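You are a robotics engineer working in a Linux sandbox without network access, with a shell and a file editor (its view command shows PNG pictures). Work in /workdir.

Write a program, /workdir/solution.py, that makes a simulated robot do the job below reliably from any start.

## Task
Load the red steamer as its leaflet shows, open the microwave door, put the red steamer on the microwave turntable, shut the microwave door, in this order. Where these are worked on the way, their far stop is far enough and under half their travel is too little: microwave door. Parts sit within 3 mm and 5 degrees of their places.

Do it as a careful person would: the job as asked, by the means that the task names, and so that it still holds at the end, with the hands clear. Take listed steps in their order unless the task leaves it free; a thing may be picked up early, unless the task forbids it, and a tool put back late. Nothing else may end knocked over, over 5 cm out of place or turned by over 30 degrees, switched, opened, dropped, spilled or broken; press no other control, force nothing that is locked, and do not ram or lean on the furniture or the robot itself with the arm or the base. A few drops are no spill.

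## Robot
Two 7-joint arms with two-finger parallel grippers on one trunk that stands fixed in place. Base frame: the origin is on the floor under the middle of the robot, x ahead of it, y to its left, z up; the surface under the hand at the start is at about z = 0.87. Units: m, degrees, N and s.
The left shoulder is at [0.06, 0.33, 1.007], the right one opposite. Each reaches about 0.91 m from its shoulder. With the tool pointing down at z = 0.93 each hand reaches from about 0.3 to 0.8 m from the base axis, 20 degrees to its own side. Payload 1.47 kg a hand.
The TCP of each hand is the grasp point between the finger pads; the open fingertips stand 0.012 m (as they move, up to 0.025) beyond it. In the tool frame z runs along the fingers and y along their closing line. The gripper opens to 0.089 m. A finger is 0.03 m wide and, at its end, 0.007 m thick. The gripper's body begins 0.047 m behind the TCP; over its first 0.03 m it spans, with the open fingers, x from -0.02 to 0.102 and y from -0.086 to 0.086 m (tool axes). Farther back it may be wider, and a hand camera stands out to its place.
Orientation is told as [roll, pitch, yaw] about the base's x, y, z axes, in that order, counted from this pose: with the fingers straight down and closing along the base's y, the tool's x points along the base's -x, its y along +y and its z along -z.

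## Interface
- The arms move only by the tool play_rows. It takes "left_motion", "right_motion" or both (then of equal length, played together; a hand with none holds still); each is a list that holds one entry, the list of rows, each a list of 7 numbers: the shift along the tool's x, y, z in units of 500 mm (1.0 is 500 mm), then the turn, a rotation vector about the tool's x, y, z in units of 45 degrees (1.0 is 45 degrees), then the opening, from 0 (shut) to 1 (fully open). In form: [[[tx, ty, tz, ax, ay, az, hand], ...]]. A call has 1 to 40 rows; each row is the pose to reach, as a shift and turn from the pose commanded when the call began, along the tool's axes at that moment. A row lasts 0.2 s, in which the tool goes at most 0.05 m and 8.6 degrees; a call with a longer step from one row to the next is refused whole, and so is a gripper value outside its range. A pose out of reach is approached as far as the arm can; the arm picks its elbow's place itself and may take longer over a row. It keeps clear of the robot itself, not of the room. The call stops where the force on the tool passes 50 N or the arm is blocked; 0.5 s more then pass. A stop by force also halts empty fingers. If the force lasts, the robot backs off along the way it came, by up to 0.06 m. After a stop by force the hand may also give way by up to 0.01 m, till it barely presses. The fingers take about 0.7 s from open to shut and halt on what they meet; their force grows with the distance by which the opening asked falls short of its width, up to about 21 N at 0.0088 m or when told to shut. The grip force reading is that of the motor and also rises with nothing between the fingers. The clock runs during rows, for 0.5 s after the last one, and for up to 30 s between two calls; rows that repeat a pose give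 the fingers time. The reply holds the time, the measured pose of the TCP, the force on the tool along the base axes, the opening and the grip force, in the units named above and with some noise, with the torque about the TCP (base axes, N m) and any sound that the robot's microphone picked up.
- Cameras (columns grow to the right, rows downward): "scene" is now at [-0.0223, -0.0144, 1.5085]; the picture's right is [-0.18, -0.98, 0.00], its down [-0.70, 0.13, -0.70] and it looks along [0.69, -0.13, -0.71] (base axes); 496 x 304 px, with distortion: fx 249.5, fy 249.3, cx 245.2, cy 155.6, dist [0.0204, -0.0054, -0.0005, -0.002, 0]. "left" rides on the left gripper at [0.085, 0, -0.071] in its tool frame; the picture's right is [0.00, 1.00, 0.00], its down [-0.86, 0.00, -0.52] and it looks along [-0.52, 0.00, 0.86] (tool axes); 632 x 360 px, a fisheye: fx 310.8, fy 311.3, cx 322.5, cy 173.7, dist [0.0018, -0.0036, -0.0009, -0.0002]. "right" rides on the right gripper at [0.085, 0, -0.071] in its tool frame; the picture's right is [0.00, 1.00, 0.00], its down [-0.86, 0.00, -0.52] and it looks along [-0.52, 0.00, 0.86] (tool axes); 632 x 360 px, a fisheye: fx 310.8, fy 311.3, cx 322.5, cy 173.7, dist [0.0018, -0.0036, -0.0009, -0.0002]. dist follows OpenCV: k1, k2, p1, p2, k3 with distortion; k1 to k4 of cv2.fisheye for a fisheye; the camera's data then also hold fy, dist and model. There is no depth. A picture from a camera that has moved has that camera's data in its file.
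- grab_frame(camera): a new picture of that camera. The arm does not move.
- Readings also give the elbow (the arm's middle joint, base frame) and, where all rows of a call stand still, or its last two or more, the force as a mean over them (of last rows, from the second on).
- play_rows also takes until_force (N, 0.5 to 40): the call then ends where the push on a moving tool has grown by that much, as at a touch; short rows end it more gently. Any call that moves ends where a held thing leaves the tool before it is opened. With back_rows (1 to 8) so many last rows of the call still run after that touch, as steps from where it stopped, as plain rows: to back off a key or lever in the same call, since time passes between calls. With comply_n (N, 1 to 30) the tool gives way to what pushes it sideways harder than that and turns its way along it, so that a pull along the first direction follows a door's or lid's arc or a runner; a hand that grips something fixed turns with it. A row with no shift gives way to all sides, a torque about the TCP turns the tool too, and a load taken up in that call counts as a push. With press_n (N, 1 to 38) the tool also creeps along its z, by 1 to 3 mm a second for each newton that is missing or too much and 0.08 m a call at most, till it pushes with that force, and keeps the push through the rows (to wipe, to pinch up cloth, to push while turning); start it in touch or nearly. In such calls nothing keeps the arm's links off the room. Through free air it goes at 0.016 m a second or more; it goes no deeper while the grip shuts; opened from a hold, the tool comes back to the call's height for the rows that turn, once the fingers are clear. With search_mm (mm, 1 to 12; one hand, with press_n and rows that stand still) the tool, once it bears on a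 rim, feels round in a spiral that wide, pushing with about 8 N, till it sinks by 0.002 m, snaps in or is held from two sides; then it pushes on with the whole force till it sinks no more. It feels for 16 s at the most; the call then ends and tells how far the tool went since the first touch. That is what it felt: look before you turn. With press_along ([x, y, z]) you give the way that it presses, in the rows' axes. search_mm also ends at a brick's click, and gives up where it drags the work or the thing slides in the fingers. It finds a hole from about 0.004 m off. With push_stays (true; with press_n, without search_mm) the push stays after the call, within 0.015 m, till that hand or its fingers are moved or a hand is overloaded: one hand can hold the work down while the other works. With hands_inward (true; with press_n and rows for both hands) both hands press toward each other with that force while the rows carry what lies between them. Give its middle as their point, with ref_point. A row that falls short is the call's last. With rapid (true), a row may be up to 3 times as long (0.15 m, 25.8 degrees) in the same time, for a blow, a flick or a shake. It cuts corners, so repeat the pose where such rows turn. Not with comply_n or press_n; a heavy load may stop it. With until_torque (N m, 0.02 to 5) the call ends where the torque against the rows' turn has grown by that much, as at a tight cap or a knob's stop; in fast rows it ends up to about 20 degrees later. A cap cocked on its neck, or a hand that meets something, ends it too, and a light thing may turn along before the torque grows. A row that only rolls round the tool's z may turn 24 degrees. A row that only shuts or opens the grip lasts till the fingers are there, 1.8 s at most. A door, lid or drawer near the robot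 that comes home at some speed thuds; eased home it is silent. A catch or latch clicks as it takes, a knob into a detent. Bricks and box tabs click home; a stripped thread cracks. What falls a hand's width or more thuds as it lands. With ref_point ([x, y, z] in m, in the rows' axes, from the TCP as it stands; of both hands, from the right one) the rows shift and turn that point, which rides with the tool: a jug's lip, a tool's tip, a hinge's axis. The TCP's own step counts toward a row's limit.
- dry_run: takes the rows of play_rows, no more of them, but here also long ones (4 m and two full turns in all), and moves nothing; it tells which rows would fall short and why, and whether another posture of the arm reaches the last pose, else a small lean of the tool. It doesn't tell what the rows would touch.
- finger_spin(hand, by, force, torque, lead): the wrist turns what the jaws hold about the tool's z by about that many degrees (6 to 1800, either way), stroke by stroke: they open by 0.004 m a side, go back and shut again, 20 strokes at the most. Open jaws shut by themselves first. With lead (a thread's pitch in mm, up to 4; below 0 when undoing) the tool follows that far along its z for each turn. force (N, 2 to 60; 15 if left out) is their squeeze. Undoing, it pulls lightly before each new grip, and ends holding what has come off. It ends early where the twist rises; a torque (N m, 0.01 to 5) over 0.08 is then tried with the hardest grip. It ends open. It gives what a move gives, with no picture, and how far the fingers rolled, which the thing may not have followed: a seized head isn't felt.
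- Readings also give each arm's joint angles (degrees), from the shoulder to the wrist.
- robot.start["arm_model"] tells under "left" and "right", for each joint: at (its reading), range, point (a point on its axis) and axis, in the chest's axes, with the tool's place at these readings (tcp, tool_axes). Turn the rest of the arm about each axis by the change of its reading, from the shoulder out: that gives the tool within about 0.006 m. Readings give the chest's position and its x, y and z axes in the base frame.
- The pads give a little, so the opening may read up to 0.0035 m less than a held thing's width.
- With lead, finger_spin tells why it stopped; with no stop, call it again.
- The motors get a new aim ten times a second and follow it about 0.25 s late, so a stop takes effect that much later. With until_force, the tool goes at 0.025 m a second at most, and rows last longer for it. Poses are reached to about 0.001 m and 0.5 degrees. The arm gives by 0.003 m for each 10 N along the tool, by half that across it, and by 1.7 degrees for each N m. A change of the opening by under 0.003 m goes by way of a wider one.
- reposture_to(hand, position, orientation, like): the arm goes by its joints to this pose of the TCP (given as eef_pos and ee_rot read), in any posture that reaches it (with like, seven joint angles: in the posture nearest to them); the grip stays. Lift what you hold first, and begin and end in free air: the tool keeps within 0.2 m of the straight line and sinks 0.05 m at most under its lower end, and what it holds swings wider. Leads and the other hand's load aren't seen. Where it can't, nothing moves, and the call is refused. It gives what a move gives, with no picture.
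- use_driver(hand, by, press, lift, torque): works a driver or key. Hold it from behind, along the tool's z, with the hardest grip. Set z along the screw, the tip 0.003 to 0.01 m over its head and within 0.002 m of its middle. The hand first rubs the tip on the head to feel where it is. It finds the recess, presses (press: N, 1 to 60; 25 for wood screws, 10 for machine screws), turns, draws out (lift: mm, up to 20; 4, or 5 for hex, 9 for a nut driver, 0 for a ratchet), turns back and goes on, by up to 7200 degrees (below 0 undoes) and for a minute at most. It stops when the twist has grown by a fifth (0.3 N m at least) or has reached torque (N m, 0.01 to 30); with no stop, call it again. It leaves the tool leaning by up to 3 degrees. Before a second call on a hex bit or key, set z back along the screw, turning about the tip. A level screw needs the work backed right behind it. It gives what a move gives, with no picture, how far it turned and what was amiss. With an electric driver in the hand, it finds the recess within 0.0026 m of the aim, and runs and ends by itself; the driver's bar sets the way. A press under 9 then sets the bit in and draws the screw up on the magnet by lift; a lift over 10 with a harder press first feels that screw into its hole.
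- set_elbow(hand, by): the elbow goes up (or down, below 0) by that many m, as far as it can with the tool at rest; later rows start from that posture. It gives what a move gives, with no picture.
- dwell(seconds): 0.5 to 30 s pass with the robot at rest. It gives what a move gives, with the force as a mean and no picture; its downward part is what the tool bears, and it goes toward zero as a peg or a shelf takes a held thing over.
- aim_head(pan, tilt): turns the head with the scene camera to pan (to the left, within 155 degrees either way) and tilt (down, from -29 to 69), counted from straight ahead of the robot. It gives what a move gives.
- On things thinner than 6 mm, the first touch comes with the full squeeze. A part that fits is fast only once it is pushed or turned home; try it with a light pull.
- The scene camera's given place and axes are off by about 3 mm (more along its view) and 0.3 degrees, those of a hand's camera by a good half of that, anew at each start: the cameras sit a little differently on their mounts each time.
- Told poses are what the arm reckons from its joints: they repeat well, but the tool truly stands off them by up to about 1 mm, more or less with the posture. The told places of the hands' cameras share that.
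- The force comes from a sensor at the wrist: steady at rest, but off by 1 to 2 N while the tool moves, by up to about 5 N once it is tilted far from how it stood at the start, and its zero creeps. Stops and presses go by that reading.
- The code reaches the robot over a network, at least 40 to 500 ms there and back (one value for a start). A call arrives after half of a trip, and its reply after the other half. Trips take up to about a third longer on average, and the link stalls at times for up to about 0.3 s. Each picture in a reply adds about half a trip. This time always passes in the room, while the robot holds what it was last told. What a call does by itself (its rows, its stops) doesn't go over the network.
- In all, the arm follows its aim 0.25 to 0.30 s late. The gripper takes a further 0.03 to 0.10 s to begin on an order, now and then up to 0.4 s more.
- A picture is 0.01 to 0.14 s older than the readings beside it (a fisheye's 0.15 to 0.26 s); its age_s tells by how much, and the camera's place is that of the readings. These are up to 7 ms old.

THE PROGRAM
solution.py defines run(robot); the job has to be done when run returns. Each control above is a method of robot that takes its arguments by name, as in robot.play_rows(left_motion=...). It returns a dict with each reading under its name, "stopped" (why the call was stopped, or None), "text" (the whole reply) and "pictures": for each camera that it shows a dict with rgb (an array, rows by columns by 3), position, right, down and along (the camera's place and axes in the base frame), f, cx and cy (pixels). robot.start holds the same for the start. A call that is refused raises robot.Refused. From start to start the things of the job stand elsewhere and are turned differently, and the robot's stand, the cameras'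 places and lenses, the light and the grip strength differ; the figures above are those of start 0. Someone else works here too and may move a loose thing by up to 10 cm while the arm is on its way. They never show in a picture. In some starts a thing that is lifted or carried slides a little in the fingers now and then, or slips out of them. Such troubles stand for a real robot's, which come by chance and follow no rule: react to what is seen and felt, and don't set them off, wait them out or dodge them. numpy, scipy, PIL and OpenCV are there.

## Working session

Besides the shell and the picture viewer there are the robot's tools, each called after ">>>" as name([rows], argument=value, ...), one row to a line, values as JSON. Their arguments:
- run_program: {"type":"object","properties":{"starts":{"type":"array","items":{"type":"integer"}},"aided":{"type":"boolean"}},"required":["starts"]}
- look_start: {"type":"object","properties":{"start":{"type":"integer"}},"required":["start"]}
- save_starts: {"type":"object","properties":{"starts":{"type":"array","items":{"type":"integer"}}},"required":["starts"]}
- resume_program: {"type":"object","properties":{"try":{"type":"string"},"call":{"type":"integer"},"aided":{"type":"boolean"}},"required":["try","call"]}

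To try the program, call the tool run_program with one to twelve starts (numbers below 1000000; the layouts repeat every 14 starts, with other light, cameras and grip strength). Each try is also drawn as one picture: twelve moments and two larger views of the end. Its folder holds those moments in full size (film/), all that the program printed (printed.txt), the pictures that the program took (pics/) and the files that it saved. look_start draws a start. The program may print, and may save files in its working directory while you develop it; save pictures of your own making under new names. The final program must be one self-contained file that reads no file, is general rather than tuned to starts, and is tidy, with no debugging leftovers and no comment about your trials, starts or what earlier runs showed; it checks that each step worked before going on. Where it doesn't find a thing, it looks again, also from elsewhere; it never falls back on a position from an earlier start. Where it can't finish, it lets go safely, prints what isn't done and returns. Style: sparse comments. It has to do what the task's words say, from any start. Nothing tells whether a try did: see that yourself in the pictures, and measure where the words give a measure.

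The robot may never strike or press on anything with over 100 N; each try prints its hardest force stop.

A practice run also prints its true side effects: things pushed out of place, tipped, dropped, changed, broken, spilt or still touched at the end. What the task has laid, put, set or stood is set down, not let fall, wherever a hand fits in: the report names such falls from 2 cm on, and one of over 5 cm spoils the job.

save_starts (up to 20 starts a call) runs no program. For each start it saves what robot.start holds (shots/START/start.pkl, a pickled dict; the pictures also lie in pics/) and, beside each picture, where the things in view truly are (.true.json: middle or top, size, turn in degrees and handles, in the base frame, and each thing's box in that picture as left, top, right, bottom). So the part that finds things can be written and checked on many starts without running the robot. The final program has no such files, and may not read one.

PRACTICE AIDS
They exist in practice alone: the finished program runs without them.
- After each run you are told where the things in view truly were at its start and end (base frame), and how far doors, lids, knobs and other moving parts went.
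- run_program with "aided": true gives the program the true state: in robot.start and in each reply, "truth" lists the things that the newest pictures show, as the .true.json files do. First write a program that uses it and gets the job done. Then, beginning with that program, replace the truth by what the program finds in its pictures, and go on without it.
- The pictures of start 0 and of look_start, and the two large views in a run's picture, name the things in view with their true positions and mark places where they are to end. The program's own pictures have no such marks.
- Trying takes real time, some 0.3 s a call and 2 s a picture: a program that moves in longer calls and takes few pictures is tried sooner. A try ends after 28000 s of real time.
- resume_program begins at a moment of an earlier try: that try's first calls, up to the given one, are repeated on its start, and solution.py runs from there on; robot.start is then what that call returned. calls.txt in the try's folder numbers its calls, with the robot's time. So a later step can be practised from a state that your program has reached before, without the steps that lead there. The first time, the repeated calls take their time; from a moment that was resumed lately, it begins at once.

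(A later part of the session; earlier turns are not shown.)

```bash
cd /workdir && cat src/a_arm.py
```

```text
"""Loads the steamer, opens the microwave, sets the steamer on the turntable and shuts the door."""
import contextlib
import itertools
import warnings
from collections import namedtuple

import cv2
import numpy as np
from scipy import ndimage
from scipy.spatial.transform import Rotation

warnings.filterwarnings("ignore", message="Gimbal lock")

UP = np.array([0.0, 0.0, 1.0])
DOWN = np.diag([-1.0, 1.0, -1.0])
SPAN = 0.0888
EYE = np.array([0.085, 0.0, -0.071])
EMPTY = np.zeros((0, 4))


class Trouble(Exception):
    pass


# ---------------------------------------------------------------- geometry

def unit(az):
    az = np.radians(az)
    return np.stack([np.cos(az), np.sin(az), 0 * az], -1)


def heading(v):
    return np.degrees(np.arctan2(v[1], v[0]))


def wrap(angle, period=360):
    return (angle + period / 2) % period - period / 2


def norm(v):
    return np.linalg.norm(v, axis=-1)


def at(p, z):
    return np.array([p[0], p[1], z])


def turn(vector):
    return Rotation.from_rotvec(vector, degrees=True).as_matrix()


def turn_of(R):
    return Rotation.from_matrix(R).as_rotvec(degrees=True)


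def down(yaw, lean=0.0, toward=0.0):
    """Fingers down with the camera on the side `yaw`, the tips leaning toward a heading."""
    return turn(lean * unit(toward - 90)) @ turn((yaw + 180) * UP) @ DOWN


def level(az, dip=0.0, roll=0.0):
    """Fingers along the heading `az`; with no roll the camera is on top."""
    return down(az, 90 - dip, az) @ turn(roll * UP)


def compose(a, b):
    return a[0] + a[1] @ b[0], a[1] @ b[1]


def inverse(a):
    return -a[0] @ a[1], a[1].T


def raised(pose, by):
    return pose[0] + by * UP, pose[1]


def backed(pose, by):
    return pose[0] - by * pose[1][:, 2], pose[1]


def between(a, b, step, swing):
    (p0, R0), (p1, R1) = a, b
    w = turn_of(R1 @ R0.T)
    n = int(max(norm(p1 - p0) / step, norm(w) / swing)) + 1
    return [(p0 + (p1 - p0) * k / n, turn(w * k / n) @ R0) for k in range(1, n + 1)]


def tip_length(opening):
    return np.interp(opening, [0, 0.02, 0.036, 0.045, 0.06, 0.075, SPAN],
                     [0.0245, 0.025, 0.0246, 0.0237, 0.0211, 0.0171, 0.0122])


def block(centre, half, z0, z1, yaw=0.0, rounding=0.0):
    return np.array([centre[0], centre[1], (z0 + z1) / 2, half[0], half[1], (z1 - z0) / 2, yaw, rounding])


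def post(centre, radius, z0, z1):
    return block(centre, (radius, radius), z0, z1, rounding=radius)


def clearance(balls, blocks):
    """Least gap between balls (..., n, 4) and upright blocks."""
    gap = np.ones(balls.shape[:-2])
    for b in blocks:
        d = np.abs((balls[..., :3] - b[:3]) @ turn(b[6] * UP)) - b[3:6]
        flat = d[..., :2] + b[7]
        d = np.stack([norm(np.maximum(flat, 0)) + np.minimum(flat.max(-1), 0) - b[7], d[..., 2]], -1)
        gap = np.minimum(gap, (norm(np.maximum(d, 0)) + np.minimum(d.max(-1), 0) - balls[..., 3]).min(-1))
    return gap


def moved(balls, p, R):
    centres = np.asarray(p)[..., None, :] + balls[:, :3] @ np.swapaxes(R, -1, -2)
    return np.concatenate([centres, np.broadcast_to(balls[:, 3:], centres.shape[:-1] + (1,))], -1)


def hand_balls(p, R, opening):
    y, z = opening / 2, tip_length(opening)
    half = [(x, y + 0.003, z - h, 0.005) for x in (-0.011, 0, 0.011) for h in (0.005, 0.018, 0.032)]
    half += [(0, y + 0.007, z - 0.018, 0.008), (0, y + 0.007, z - 0.033, 0.009), (0, y + 0.008, z - 0.05, 0.016),
             (0, 0.036 + 0.8 * y, -0.056, 0.02), (0, 0.03 + 0.4 * y, -0.08, 0.025), (0, 0.025, -0.075, 0.028),
             (0, 0.015, -0.11, 0.04), (-0.03, 0.008, -0.1, 0.025)]
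    middle = [(0.091, 0, -0.081, 0.029), (0.055, 0, -0.115, 0.025), (0, 0, -0.15, 0.045)]
    return moved(np.array(half + [(a, -b, c, r) for a, b, c, r in half] + middle), p, R)


def hand_gaps(poses, opening, blocks):
    return clearance(hand_balls(*map(np.array, zip(*poses)), opening), blocks)


# ---------------------------------------------------------------- arms

class Chain:
    """Kinematics of one arm, for many postures at once."""

    def __init__(self, start, side):
        model = start["arm_model"][side]
        axes, origin = np.array(start["chest axes"]), np.array(start["chest position"])
        self.zero = np.array(model["at"])
        self.low, self.high = np.array(model["range"]).T
        self.low[5] = max(self.low[5], -58)  # reposture_to bends the wrist no farther
        self.points = np.array(model["point"]) @ axes + origin
        self.axes = np.array(model["axis"]) @ axes
        self.axes /= norm(self.axes)[:, None]
        self.tcp = np.array(model["tcp"]) @ axes + origin
        self.tool = turn(turn_of((np.array(model["tool_axes"]) @ axes).T))
        self.shoulder = self.points[0]

    def fk(self, q):
        q = np.atleast_2d(q)
        turns = turn((self.axes * (q - self.zero)[..., None]).reshape(-1, 3)).reshape(-1, 7, 3, 3)
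        R, t = np.tile(np.eye(3), (len(q), 1, 1)), np.zeros((len(q), 3))
        points, axes = [], []
        for j in range(7):
            points.append(R @ self.points[j] + t)
            axes.append(R @ self.axes[j])
            R = R @ turns[:, j]
            t = points[j] - R @ self.points[j]
        return R @ self.tcp + t, R @ self.tool, points, axes

    def ik(self, p, R, q, steps, swivel=1.0):
        for _ in range(steps):
            p0, R0, points, axes = self.fk(q)
            error = np.c_[p - p0, 0.25 * np.radians(turn_of(R @ R0.transpose(0, 2, 1)))]
            size = norm(error)
            if size.max() < 2e-4:
                break
            J = np.stack([np.c_[np.cross(a, p0 - c), 0.25 * a] for a, c in zip(axes, points)], 1)
            J[:, 2] *= swivel
            error *= np.minimum(1, 0.08 / (size + 1e-9))[:, None]
            step = J @ np.linalg.solve(J.transpose(0, 2, 1) @ J + 1e-4 * np.eye(6), error[..., None])
            q = np.clip(q + np.degrees(step[..., 0]), self.low + 3, self.high - 3)
        return q, size < 1e-3

    def postures(self, p, R):
        wrist = p - 0.247 * R[:, 2] - self.shoulder
        if norm(wrist) > 0.73:
            return []
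        bearing = heading(wrist) * np.sign(self.axes[0, 2])
        upright = R[2, 2] < -0.75
        swivels = (0, -40, 40) if upright else (0, -15, 15, -30, 30, -50, 50, -80, 80)
        wrists = [(0, 90)] if upright else itertools.product((-120, 0, 120), (-60, 80))
        seeds = [(bearing - s, 10, s, 90, *w, roll) for w in wrists for s in swivels for roll in (-120, 0, 120)]
        q, ok = self.ik(p, R, np.array(seeds, float), 45, swivel=0.0)
        return q[ok][np.unique(np.round(q[ok] / 5), axis=0, return_index=True)[1]]

    def follow(self, q, poses):
        """The postures that straight moves through the poses lead to, and whether they get there."""
        trail, ok = [q], np.ones(len(q), bool)
        for a, b in zip(poses, poses[1:]):
            for p, R in between(a, b, 0.04, 10):
                q, reached = self.ik(p, R, q, 6)
                trail.append(q)
                ok &= reached
        return np.array(trail), ok

    def balls(self, q, opening):
        """Balls that cover the links, and those that cover the hand."""
        p, R, c, a = self.fk(q)
        forearm = a[4] * np.sum((c[4] - c[3]) * a[4], -1, keepdims=True)
        links = [(c[1] + k * (c[2] - c[1]), 0.065) for k in (0.5, 0.75)]
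        links += [(c[3] + k * a[3], 0.055) for k in (-0.045, 0.045)]
        links += [(c[4] - k * forearm, r) for k, r in ((0.8, 0.07), (0.6, 0.055), (0.45, 0.05), (0.3, 0.05), (0.15, 0.055))]
        links += [(c[4] + k * a[5], 0.045) for k in (-0.03, 0.03)]
        links += [(p - k * R[:, :, 2], 0.045) for k in (0.19, 0.23, 0.27)]
        return np.stack([np.c_[centre, np.full(len(p), r)] for centre, r in links], 1), hand_balls(p, R, opening)


class Arm:
    def __init__(self, robot, side, room):
        self.robot, self.side, self.room = robot, side, room
        self.chain = Chain(robot.start, side)
        self.other = None
        self.load = EMPTY
        self.sounds = ""
        self.opening = robot.start[side + "_width"]
        self.read(robot.start)

    def read(self, reply):
        side = self.side
        self.p = np.array(reply[side + "_eef_pos"], float)
        self.R = Rotation.from_euler("xyz", reply[side + "_ee_rot"], degrees=True).as_matrix() @ DOWN
        self.q = np.array(reply[side + "_joint angles"], float)
        self.width, self.squeeze = reply[side + "_width"], reply[side + "_gripper_force"]
        self.force = np.array(reply.get(side + "_mean force", reply[side + "_force"]), float)
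        self.stopped = reply.get("stopped") or ""
        # A light hold on something soft can be reported as lost while it lasts.
        self.blocked = self.stopped and not (self.opening > 0 and "left the tool" in self.stopped)
        self.sounds += reply.get("text", "").partition("heard")[2].partition("\n")[0]

    @property
    def pose(self):
        return self.p, self.R

    def covers(self, camera):
        """Groups of balls round the parts of this arm that a camera may see."""
        links, hand = (balls[0] + (0, 0, 0, 0.002) for balls in self.chain.balls(self.q, self.width))
        if camera != self.side:
            return [links[k:k + 2] for k in range(len(links) - 1)] + [hand]
        hand = hand_balls(self.p, self.R, self.width) + (0, 0, 0, 0.002)
        return [hand[k + i:k + j] for k in (0, 17) for i, j in ((0, 11), (10, 12), (11, 13))] + [moved(self.load, *self.pose)]

    def play(self, poses, **options):
        """Goes through closely spaced poses; tells whether it got to the last."""
        for _ in range(len(poses) // 40 + 5):
            part = poses[:40]
            rows = [np.r_[(p - self.p) @ self.R / 0.5, turn_of(self.R.T @ R) / 45, np.clip(self.opening / SPAN, 0, 1)] for p, R in part]
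            self.read(self.robot.play_rows(**{self.side + "_motion": [np.array(rows).tolist()]}, **options))
            if self.blocked:
                break
            nearest = np.argmin([norm(p - self.p) + 0.001 * norm(turn_of(self.R.T @ R)) for p, R in part])
            poses = poses[nearest if self.stopped else 40:]
            if not poses:
                return True
        return False

    def move(self, p=None, R=None, step=0.035, swing=7.0):
        goal = (self.p if p is None else p, self.R if R is None else R)
        return self.play(between(self.pose, goal, step, swing) + [goal])

    def settle(self, p, R, **pace):
        if not self.move(p, R, **pace):
            return False
        return (norm(p - self.p) < 0.0004 and norm(turn_of(R @ self.R.T)) < 0.3) or self.move(p, R)

    def touch(self, p, force, step=0.001):
        """Creeps toward p; tells whether it met something. A jolt can stop it too, so a stop has to repeat."""
        R, last, before, way = self.R, None, self.force, p - self.p
        for _ in range(6):
            if self.play(between(self.pose, (p, R), step, 1), until_force=force if last is None else 1.25 * force):
                return (before - self.force) @ way > 0.7 * force * norm(way)
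            if norm(p - self.p) < 0.0025 or "force" not in self.stopped or (last is not None and norm(self.p - last) < 0.0015):
                break
            last = self.p
        return True

    def grip(self, opening):
        """Sets the opening and waits till the fingers are at rest."""
        self.opening = opening
        for _ in range(4):
            before = self.width
            self.play([self.pose] * 2)
            if abs(self.width - max(before, opening)) < 0.001:
                break

    def gaps(self, q, hand=True):
        """How far each posture keeps from the room and from the robot itself."""
        links, palm = self.chain.balls(q, self.width)
        balls = np.concatenate([links, palm, moved(self.load, *self.chain.fk(q)[:2])], 1) if hand else links
        other = np.concatenate(self.other.chain.balls(self.other.q, self.other.width), 1)[0]
        body = [post(b, b[3], b[2] - b[3], b[2] + b[3]) for b in other[other[:, 3] > 0.015] + (0, 0, 0, 0.03)]
        body += [block((-0.1, 0), (0.23, 0.45), 0, 0.75), post((-0.06, 0), 0.1, 0, 1.6)]
        own = norm(palm[:, :, None, :3] - links[:, None, :7, :3]) - palm[:, :, None, 3] - links[:, None, :7, 3]
        bases = [post(arm.chain.shoulder, 0.11, 0, 1.08) for arm in (self, self.other)]
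        return np.minimum.reduce([clearance(balls, self.room() + body), own.min((1, 2)) + 0.03,
                                  clearance(np.concatenate([links[:, 8:], palm], 1), bases) + 0.02])

    def plan(self, poses, q=None):
        """Postures for the first pose from which straight moves lead through the others, the best first."""
        q = self.chain.postures(*poses[0]) if q is None else q
        if len(q) == 0:
            return []
        trail, ok = self.chain.follow(q, poses)
        if not ok.any():
            return []
        trail = trail[:, ok]
        gap = self.gaps(trail.reshape(-1, 7), hand=False).reshape(trail.shape[:2]).min(0)
        slack = np.minimum(trail - self.chain.low, self.chain.high - trail).min((0, 2))
        slack = np.minimum(slack, 75 - np.abs(trail[..., 3] - 98).max(0))
        wrist_bend = np.abs(trail[..., 5]).min(0)
        merit = np.minimum(gap, 0.05) + 0.003 * np.minimum(slack, 15) + 0.0006 * np.minimum(wrist_bend - 18, 0)
        merit -= 1e-4 * np.abs(trail[..., 2]).max(0) + 1e-5 * norm(trail[0] - self.q)
        return [(merit[k], trail[0, k]) for k in np.argsort(-merit) if gap[k] > 0.008 and slack[k] > 4]

    def detours(self, goal):
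        yield []
        line = np.linspace(self.q, goal, 5)
        p, R = self.chain.fk(line)[:2]
        ends = p[[0, 0, 2, 4, 4], 2]
        for heights, lean in itertools.product([ends, *(max(ends[::4]) + rise for rise in (0.01, 0.05, 0.1, 0.2))], (0, 25)):
            p[:, 2] = heights
            above, ok = self.chain.ik(p, turn(lean * unit(heading((p - self.chain.shoulder).T) - 90)) @ R, line, 15)
            yield from (above[k] for k in ([2], [0], [4], [1], [3], [1, 3], [0, 4]) if ok[k].all())
        rng = np.random.default_rng(0)
        vias = line[2] + rng.normal(size=(600, 7)) * rng.uniform(10, 60, (600, 1))
        vias = np.clip(vias, self.chain.low + 10, self.chain.high - 10)
        vias = vias[(self.gaps(vias) > 0.05) & (vias[:, 3] > 35)]
        if len(self.load):
            vias = vias[self.chain.fk(vias)[1][:, 2, 2] < -0.7]
        yield from vias[np.argsort(norm(vias - self.q) + norm(vias - goal))][:60, None]

    def routes(self, goal):
        """Lists of postures that lead to the goal; first those that keep well clear of everything but near their ends."""
        ends, tight = np.array([self.q, goal]), []
        end_gaps = self.gaps(ends)
        for vias in self.detours(goal) if end_gaps[1] > 0.002 else ():
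            stops = [*vias, goal]
            path = np.concatenate([np.linspace(a, b, int(np.abs(b - a).max() / 3) + 3) for a, b in zip([self.q] + stops, stops)])
            gaps, wanted = self.gaps(path), (end_gaps - 0.003 + 0.0007 * np.abs(path[:, None] - ends).max(-1)).min(1)
            shortfall, danger = ((np.minimum(wanted, margin) - gaps).max() for margin in (0.03, 0.008))
            if shortfall <= 0:
                yield stops
            elif danger <= 0:
                tight.append((shortfall, stops))
        yield from (stops for _, stops in sorted(tight, key=lambda route: route[0]))

    def hops(self, a, b):
        """Splits a swing so that the tool keeps near a straight line in each part."""
        p = self.chain.fk(np.linspace(a, b, 13))[0]
        if norm(p - np.linspace(p[0], p[-1], 13)).max() > 0.14 or p[:, 2].min() < min(p[0, 2], p[-1, 2]) - 0.03:
            return self.hops(a, (a + b) / 2) + self.hops((a + b) / 2, b)
        return [b]

    def swing_to(self, q, tolerance=0.03):
        """Goes by the joints; tells whether the arm took the posture that was asked."""
        p, R = self.chain.fk(q)[:2]
        angles = Rotation.from_matrix(R[0] @ DOWN).as_euler("xyz", degrees=True)
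        self.read(self.robot.reposture_to(hand=self.side, position=p[0].tolist(), orientation=angles.tolist(), like=q.tolist()))
        asked, taken = self.chain.balls(np.array([q, self.q]), self.width)[0]
        return not self.stopped and norm(asked - taken).max() < tolerance

    def reach(self, *poses):
        """Goes through free air to the first pose, in a posture that suits the others; tells whether it got there."""
        for retry, (skip_goals, skip_routes) in enumerate(((0, 0), (0, 0), (0, 4), (1, 0), (1, 8), (2, 0), (0, 12), (0, 16))):
            routes = (stops for _, goal in self.plan(poses)[skip_goals:][:4] for stops in self.routes(goal))
            stops = next(itertools.islice(routes, skip_routes, None), None)
            if not stops:
                continue
            *vias, goal = (q for a, b in zip([self.q] + stops, stops) for q in self.hops(a, b))
            with contextlib.suppress(self.robot.Refused):
                if all(map(self.swing_to, vias)):
                    if self.swing_to(goal, 0.06) or (retry and not self.stopped and self.plan(poses, self.q[None])):
                        return True
                if self.stopped and "left the tool" not in self.stopped:
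                    raise Trouble(f"the {self.side} arm has met something")
        return False

    def glide(self, way, onward):
        """Goes steadily along straight legs if they are clear and this posture suits them; tells whether it did."""
        poses = [pose for leg in zip((self.pose, *way), (*way, way[-1])) for pose in between(*leg, 0.016, 6)]
        p, R = map(np.array, zip(*poses))
        balls = np.concatenate([hand_balls(p, R, self.width), moved(self.load, p, R)], 1)
        return clearance(balls, self.room()).min() > 0.004 and self.plan([self.pose, *way, *onward], self.q[None]) and self.play(poses)

    def travel(self, *poses):
        if not self.reach(*poses):
            raise Trouble(f"the {self.side} arm finds no way to {np.round(poses[0][0], 2)}")
```

```bash
cd /workdir && cat src/b_vision.py
```

```text
# ---------------------------------------------------------------- the things
# A pose is (middle of the foot, axes). The base's handle lies along its -x.

COUNTER = 0.87
HALF = 0.07
WALL = 0.0683
NEST = 0.006
SEAT = 0.0467
FLOOR = 0.01

Kind = namedtuple("Kind", "name height width squeeze tips solids")
BASE = Kind("red base", 0.03, 0.003, 0, 0.009, ())
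GREEN = Kind("green basket", 0.05, 0.003, 0, 0.021, ())
WHITE = Kind("white basket", 0.05, 0.003, 0, 0.021, ())
LID = Kind("lid", 0.008, 0.038, 0, 0.0125, ())
CORN = Kind("corn", 0.032, 0.04, 0.034, 0.008, (((0.0204, 0), (0.0204, 0.032)),))
DUMPLING = Kind("dumpling", 0.03, 0.035, 0.032, 0.0042, (
    ((0.0138, 0), (0.0174, 0.003), (0.018, 0.011), (0.017, 0.02), (0.0125, 0.026), (0.006, 0.0295)),))
PLUG = Kind("vent plug", 0.026, 0.0255, 0, 0.0135, (
    ((0.013, 0.012), (0.013, 0.0235), (0.0105, 0.026)), ((0.006, 0), (0.008, 0.004), (0.008, 0.013))))

# Weights of red, green and blue that make a thing stand out.
TINT = {BASE: (1, -0.5, -0.5), LID: (1, -0.5, -0.5), GREEN: (-0.5, 1, -0.5), WHITE: (0.3, 0.3, 0.3),
        CORN: (1, -0.2, -0.8), DUMPLING: None, PLUG: None}


def colour_mask(kind, rgb):
    r, g, b = np.moveaxis(rgb, -1, 0)
    if kind in (BASE, LID):
        return (r - g > 0.2 * r + 8) & (g - b < 0.3 * (r - g))
    if kind is GREEN:
        return g - np.maximum(r, b) > 0.1 * g + 4
    if kind is CORN:
        return (g - b > 0.42 * g + 10) & (g > 0.55 * r) & (g < 1.05 * r)
    return (np.ptp(rgb, axis=-1) < (0.62 if kind is DUMPLING else 0.36) * rgb.max(-1)) & (r > 40) & (r > 0.8 * b)


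def rim_outline(kind):
    """Points on the outer top edge of a square part, with their outward normals."""
    out = np.repeat(unit(np.arange(4) * 90.0), 25, 0)
    return out * HALF + np.cross(UP, out) * np.tile(np.linspace(-0.06, 0.06, 25), 4)[:, None] + kind.height * UP, out


def silhouette(kind, eye):
    """Points on the outline of a round thing as seen from `eye`, with their outward normals."""
    ray = kind.height / 2 * UP - eye
    frame = Rotation.align_vectors([ray], [UP])[0].as_matrix()
    hulls = []
    for solid in kind.solids:
        cloud = np.concatenate([r * unit(np.arange(0, 360, 7.5)) + z * UP for r, z in solid])
        seen = (cloud - eye) @ frame
        flat = np.float32(1000 * seen[:, :2] / seen[:, 2:])
        ring = cv2.convexHull(flat, returnPoints=False)[:, 0]
        hulls.append(np.c_[flat, cloud][np.r_[ring, ring[0]]])
    points, normals = [], []
    for hull in hulls:
        run = np.r_[0, np.cumsum(norm(np.diff(hull[:, :2], axis=0)))]
        steps = np.linspace(0, run[-1], int(run[-1] * norm(ray) / 2), endpoint=False)
        even = np.stack([np.interp(steps, run, column) for column in hull.T], 1)
        along = np.roll(even[:, :2], -1, 0) - np.roll(even[:, :2], 1, 0)
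        bare = [all(h is hull or cv2.pointPolygonTest(np.float32(h[:, :2]), tuple(e[:2]), False) < 0 for h in hulls) for e in even]
        points.append(even[bare, 2:])
        normals.append((np.c_[along[:, 1], -along[:, 0]] / norm(along)[:, None] @ frame[:, :2].T)[bare])
    return np.concatenate(points), np.concatenate(normals)


def straight_edges(points, normals, along, tint):
    def model(eye):
        across = np.cross(along, points - eye)
        across *= (np.sign(np.sum(across * normals, 1)) / norm(across))[:, None]
        return points, across, tint
    return model


def edge_model(kind):
    if kind.solids:
        return lambda eye: (*silhouette(kind, eye), TINT[kind])
    points, out = rim_outline(kind)
    if kind is not LID:
        points, out = np.r_[points, (points - 2 * (HALF - WALL) * out)[::2]], np.r_[out, -out[::2]]
    return straight_edges(points, out, np.cross(UP, out), TINT[kind])


# The microwave's frame: on the floor under its face, at the door's free edge, x into the cavity.
HINGE = np.array([0.013, 0.3954, 0.0])
POCKET = np.array([0.0078, 0.0317, 1.03])
TURNTABLE = np.array([0.1743, 0.204, 0.948])
DOOR_TOP = 1.178


def panel(x, y0, y1, z0, z1, tint, sides="rlbt"):
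    """Rows of point, outward normal, direction and tint along the chosen sides of an upright rectangle."""
    ys, zs = np.arange(y0 + 0.008, y1 - 0.007, 0.004), np.arange(z0 + 0.008, z1 - 0.007, 0.004)
    rows = {"r": [(x, y0, z, 0, -1, 0, 0, 0, 1) for z in zs], "l": [(x, y1, z, 0, 1, 0, 0, 0, 1) for z in zs],
            "b": [(x, y, z0, 0, 0, -1, 0, 1, 0) for y in ys], "t": [(x, y, z1, 0, 0, 1, 0, 1, 0) for y in ys]}
    return [(*row, *tint) for side in sides for row in rows[side]]


KEYPAD = np.array(panel(0, -0.09, -0.008, 0.9155, 1.16, (-1, 0, 1)) + panel(0, -0.084, -0.016, 1.1187, 1.1503, (-0.3, 0, -0.3)))
DOOR = np.array(panel(0.008, 0.025, 0.0465, 0.985, 1.099, (-0.3, -0.3, -0.3), "l")
                + panel(0.01, 0.076, 0.3475, 0.9592, 1.1155, (-0.7, 0, 0.2)) + panel(0, 0, 0.4, 0.904, 1.17, (0.7, 0, -0.2), "b"))
FACE = np.concatenate([KEYPAD, DOOR])
GREEN_BAND = np.array(panel(-HALF, -HALF, HALF, BASE.height, BASE.height + GREEN.height - NEST, TINT[GREEN]))


# ---------------------------------------------------------------- vision

MOUNT_PLAY = np.array([0.002, 0.002, 0.004, 0.2, 0.2, 0.2])


class View:
    """A picture with its lens. `offset` corrects the camera's mount; `hidden` holds groups of balls to blank out."""

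    def __init__(self, picture, offset, hidden):
        self.lens, self.offset = picture, offset
        axes = np.array([picture["right"], picture["down"], picture["along"]]).T
        self.mount = np.array(picture["position"]), turn(turn_of(axes))
        self.rgb = np.float32(picture["rgb"])
        mask = np.zeros(self.rgb.shape[:2], np.uint8)
        rows, columns = np.indices(mask.shape)
        if picture.get("model") == "fisheye":
            mask[np.hypot(columns - picture["cx"], rows - picture["cy"]) > 1.02 * picture["f"]] = 1
        star = np.array([d / norm(d) for d in itertools.product((-1.0, 0.0, 1.0), repeat=3) if any(d)])
        for balls in hidden:
            cloud = (balls[:, None, :3] + balls[:, None, 3:] * star).reshape(-1, 3)
            ray = cloud - self.mount[0]
            cloud = cloud[ray @ axes[:, 2] > 0.3 * norm(ray)]
            if len(cloud) > 2:
                cv2.fillConvexPoly(mask, cv2.convexHull(np.int32(self.project(cloud))), 1)
        self.rgb[mask > 0] = np.nan

    def pose(self, offset=None):
        offset = self.offset if offset is None else offset
        return compose(self.mount, (offset[:3], turn(offset[3:])))

    def project(self, points, offset=None):
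        (p, R), lens = self.pose(offset), self.lens
        x, y, z = np.moveaxis((points - p) @ R, -1, 0)
        k = lens.get("dist", [0] * 4)
        if lens.get("model") == "fisheye":
            r = np.hypot(x, y) + 1e-12
            angle = np.arctan2(r, z)
            gain = angle * np.polyval([*k[::-1], 1], np.minimum(angle, 1.3) ** 2) / r
        else:
            z = np.maximum(z, 1e-3)
            gain = np.polyval([k[1], k[0], 1], np.minimum((x * x + y * y) / (z * z), 2)) / z
        return np.stack([lens["f"] * gain * x + lens["cx"], lens.get("fy", lens["f"]) * gain * y + lens["cy"]], -1)

    def sample(self, points):
        pixels = np.float32(self.project(points)).reshape(len(points), -1, 2)
        return cv2.remap(self.rgb, pixels, None, cv2.INTER_LINEAR, borderValue=(np.nan,) * 3).reshape(points.shape)

    def edges(self, points, normals, reach, tint):
        """Where the edge next to each point is seen, and how strong it is."""
        steps = np.linspace(-1.5, 1.5, 61) * reach
        rays = points - self.mount[0]
        along = np.cross(normals, rays) / self.lens["f"]
        line = points[:, None] + steps[:, None] * normals[:, None]
        rgb = np.mean([self.sample(line + k * along[:, None]) for k in (-1.5, 0, 1.5)], 0)
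        pixel = np.median(norm(rays)) / self.lens["f"] / (steps[1] - steps[0])
        slope = ndimage.gaussian_filter1d(rgb, max(0.8 * pixel, 1), axis=1, order=1, mode="nearest", truncate=2.5) * max(pixel, 1)
        if tint is None:
            strength = np.hypot(slope.mean(-1), 3 * (slope[..., 0] - slope[..., 2]))
        else:
            strength = -np.sum(slope * np.reshape(tint, (-1, 1, 3)), -1)
        seen = np.isfinite(strength[:, 22:39]).all(1)
        strength = np.nan_to_num(strength)
        peaks = strength * (strength >= ndimage.maximum_filter1d(strength, 3))
        k = 8 + np.argmax((peaks * np.exp(-(steps / reach) ** 2))[:, 8:-8], 1)
        a, b, c = (strength[np.arange(len(k)), k + j] for j in (-1, 0, 1))
        shift = steps[k] + np.clip((c - a) / (2 * (2 * b - a - c) + 1e-6), -0.5, 0.5) * (steps[1] - steps[0])
        return points + shift[:, None] * normals, np.where(seen, b, np.nan)


def fit(model, pose, views, shift, swing, reaches=(0.006, 0.003, 0.002), calibrate=False, tolerance=0.001, swell=0.0, contrast=1.5):
    """Draws a model onto the edges in the views. Gives the pose and the share of edge points that agree."""
    spread = np.r_[np.broadcast_to(shift, 3), np.broadcast_to(swing, 3), swell, MOUNT_PLAY * calibrate]
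    offset, x = views[0].offset, np.zeros(13)

    def posed(x):
        return pose[0] + (x * spread)[:3], turn((x * spread)[3:6]) @ pose[1]

    def misfit(x):
        p, R = posed(x)
        return np.concatenate([np.sum((view.project(p + local @ R.T, view.offset + (x * spread)[7:]) - pixel) * gauge, 1)
                               for view, local, pixel, gauge, _ in found]) + x[6] * swell

    for reach in reaches:
        (p, R), found = posed(x), []
        for view in views:
            local, normals, tint = model((view.mount[0] - p) @ R)
            nudge = compose(view.pose(), inverse(view.pose(view.offset + (x * spread)[7:])))
            points, normals = nudge[0] + (p + local @ R.T) @ nudge[1].T, normals @ R.T
            points, strength = view.edges(points, normals, reach, tint)
            seen = np.isfinite(strength)
            pixel = view.project(points[seen])
            gauge = (view.project((points + 1e-4 * normals)[seen]) - pixel) / 1e-4
            found.append((view, local[seen], pixel, gauge / norm(gauge)[:, None] ** 2, strength[seen]))
        strength = np.concatenate([f[4] for f in found])
        if len(strength) < 15:
            return pose, 0.0
        for _ in range(5):
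            error = misfit(x)
            weight = np.clip(strength / 6, 0, 1) / (1 + (error / (0.2 * reach)) ** 2) / (0.25 * reach) ** 2
            J = np.stack([(misfit(x + 1e-3 * e) - error) * 1e3 if s else 0 * error for e, s in zip(np.eye(13), spread)], 1)
            x -= np.linalg.solve(J.T @ (J * weight[:, None]) + np.eye(13), J.T @ (weight * error) + x)
    share = np.mean((np.abs(misfit(x)) < tolerance) & (strength > contrast))
    if calibrate and share > 0.6:
        offset += (x * spread)[7:]
    return posed(x), share


class Plan:
    """What the views show on one plane: colours and the directions of edges."""

    def __init__(self, views, centre, half, z, cell=0.001, axes=np.eye(3)):
        x, y = (np.arange(c - h, c + h, cell) for c, h in zip(centre, np.broadcast_to(half, 2)))
        self.grid, self.cell = np.stack(np.broadcast_arrays(x[:, None], y, z), -1) @ axes.T, cell
        self.rgb, self.field, total = 0, 0, 0
        for view in views:
            rgb = view.sample(self.grid)
            smooth = cv2.GaussianBlur(np.log(rgb + 25), (5, 5), 0.8)
            gx, gy = np.gradient(3 * smooth - 2 * smooth.mean(-1, keepdims=True), axis=(0, 1))
            power = np.nan_to_num((gx * gx + gy * gy).mean(-1))
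            field = np.stack([(gx * gx - gy * gy).mean(-1), 2 * (gx * gy).mean(-1)], -1)
            field /= np.sqrt(power * cv2.dilate(power, np.ones((5, 5))))[..., None] + 4e-4
            rays = view.mount[0] - self.grid
            weight = np.float32((rays @ axes[:, 2] / norm(rays)) ** 8 * (power > 0))[..., None]
            self.rgb += np.nan_to_num(rgb) * weight
            self.field += np.nan_to_num(field) * weight
            total += weight
        self.rgb /= total + 1e-6
        self.field /= total + 0.02

    def correlate(self, image, points, weights):
        size = int(np.abs(points[:, :2]).max() / self.cell) + 2
        kernel = np.zeros((2 * size + 1,) * 2, np.float32)
        np.add.at(kernel, tuple(np.int32(np.round(points[:, :2] / self.cell)).T + size), weights / len(points))
        return cv2.filter2D(np.float32(image), -1, cv2.GaussianBlur(kernel, (3, 3), 0.6), borderType=cv2.BORDER_CONSTANT)

    def match(self, points, normals):
        angle = 2 * np.arctan2(normals[:, 1], normals[:, 0])
        return self.correlate(self.field[..., 0], points, np.cos(angle)) + self.correlate(self.field[..., 1], points, np.sin(angle))

    def search(self, outlines, mask, least, apart, inset=0.003):
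        """The best places for any of the outlines where the mask holds inside them: (score, place, which)."""
        scores = np.array([self.match(p, n) * np.minimum(1, 1.3 * self.correlate(mask, p - inset * n, 1.0)) for p, n in outlines])
        best, hits = scores.max(0), []
        while best.max() > least and len(hits) < 12:
            i, j = np.unravel_index(best.argmax(), best.shape)
            hits.append((best[i, j], self.grid[i, j], scores[:, i, j].argmax()))
            best[norm(self.grid - self.grid[i, j]) < apart] = 0
        return hits


def spot_squares(kind, views, centre, half, z):
    points, normals = rim_outline(kind)
    turns = turn(np.arange(0, 90, 2.5)[:, None] * UP)
    plan = Plan(views, centre, half, z + kind.height, 0.002)
    hits = plan.search([(points @ R.T, normals @ R.T) for R in turns], colour_mask(kind, plan.rgb), 0.15, 0.008 if len(views) == 1 else 0.1, 0.012)
    return [(score, (at(p, z), turns[k])) for score, p, k in hits]


def spot_rounds(kind, views, centre, half, z):
    turns = [np.eye(3)]
    if kind is not DUMPLING:
        turns += [turn(90 * unit(az)) for az in np.arange(0, 180 if kind is CORN else 360, 20.0)]
    middle, hits = kind.height / 2 * UP, []
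    for group, rise in ((turns[:1], 0.014 if kind is DUMPLING else kind.height - 0.003), (turns[1:], kind.width / 2)):
        if group:
            outlines = [silhouette(kind, R[2]) for R in group]
            outlines = [((p - middle) @ R.T, n @ R.T) for (p, n), R in zip(outlines, group)]
            plan = Plan(views, centre, half, z + rise)
            for score, p, k in plan.search(outlines, colour_mask(kind, plan.rgb), 0.22, 0.022):
                hits.append((score, (at(p, z) if len(group) == 1 else p - group[k] @ middle, group[k])))
    return sorted(hits, key=lambda hit: -hit[0])


def spot_microwave(views):
    best = 0, None
    for yaw, x in itertools.product((0, -5, 5, -10, 10), np.arange(0.48, 0.8, 0.008)):
        R = turn(yaw * UP)
        plan = Plan(views, (0.1, 1.03), (0.6, 0.16), x, 0.004, R[:, [1, 2, 0]])
        score = plan.match(FACE[:, 1:3] - (0, 1.03), FACE[:, 4:6])[:, 40]
        if score.max() > best[0]:
            best = score.max(), (at(plan.grid[score.argmax(), 40], 0), R)
    return best


def face_model(rows):
    return straight_edges(*np.split(rows, 4, 1))
```

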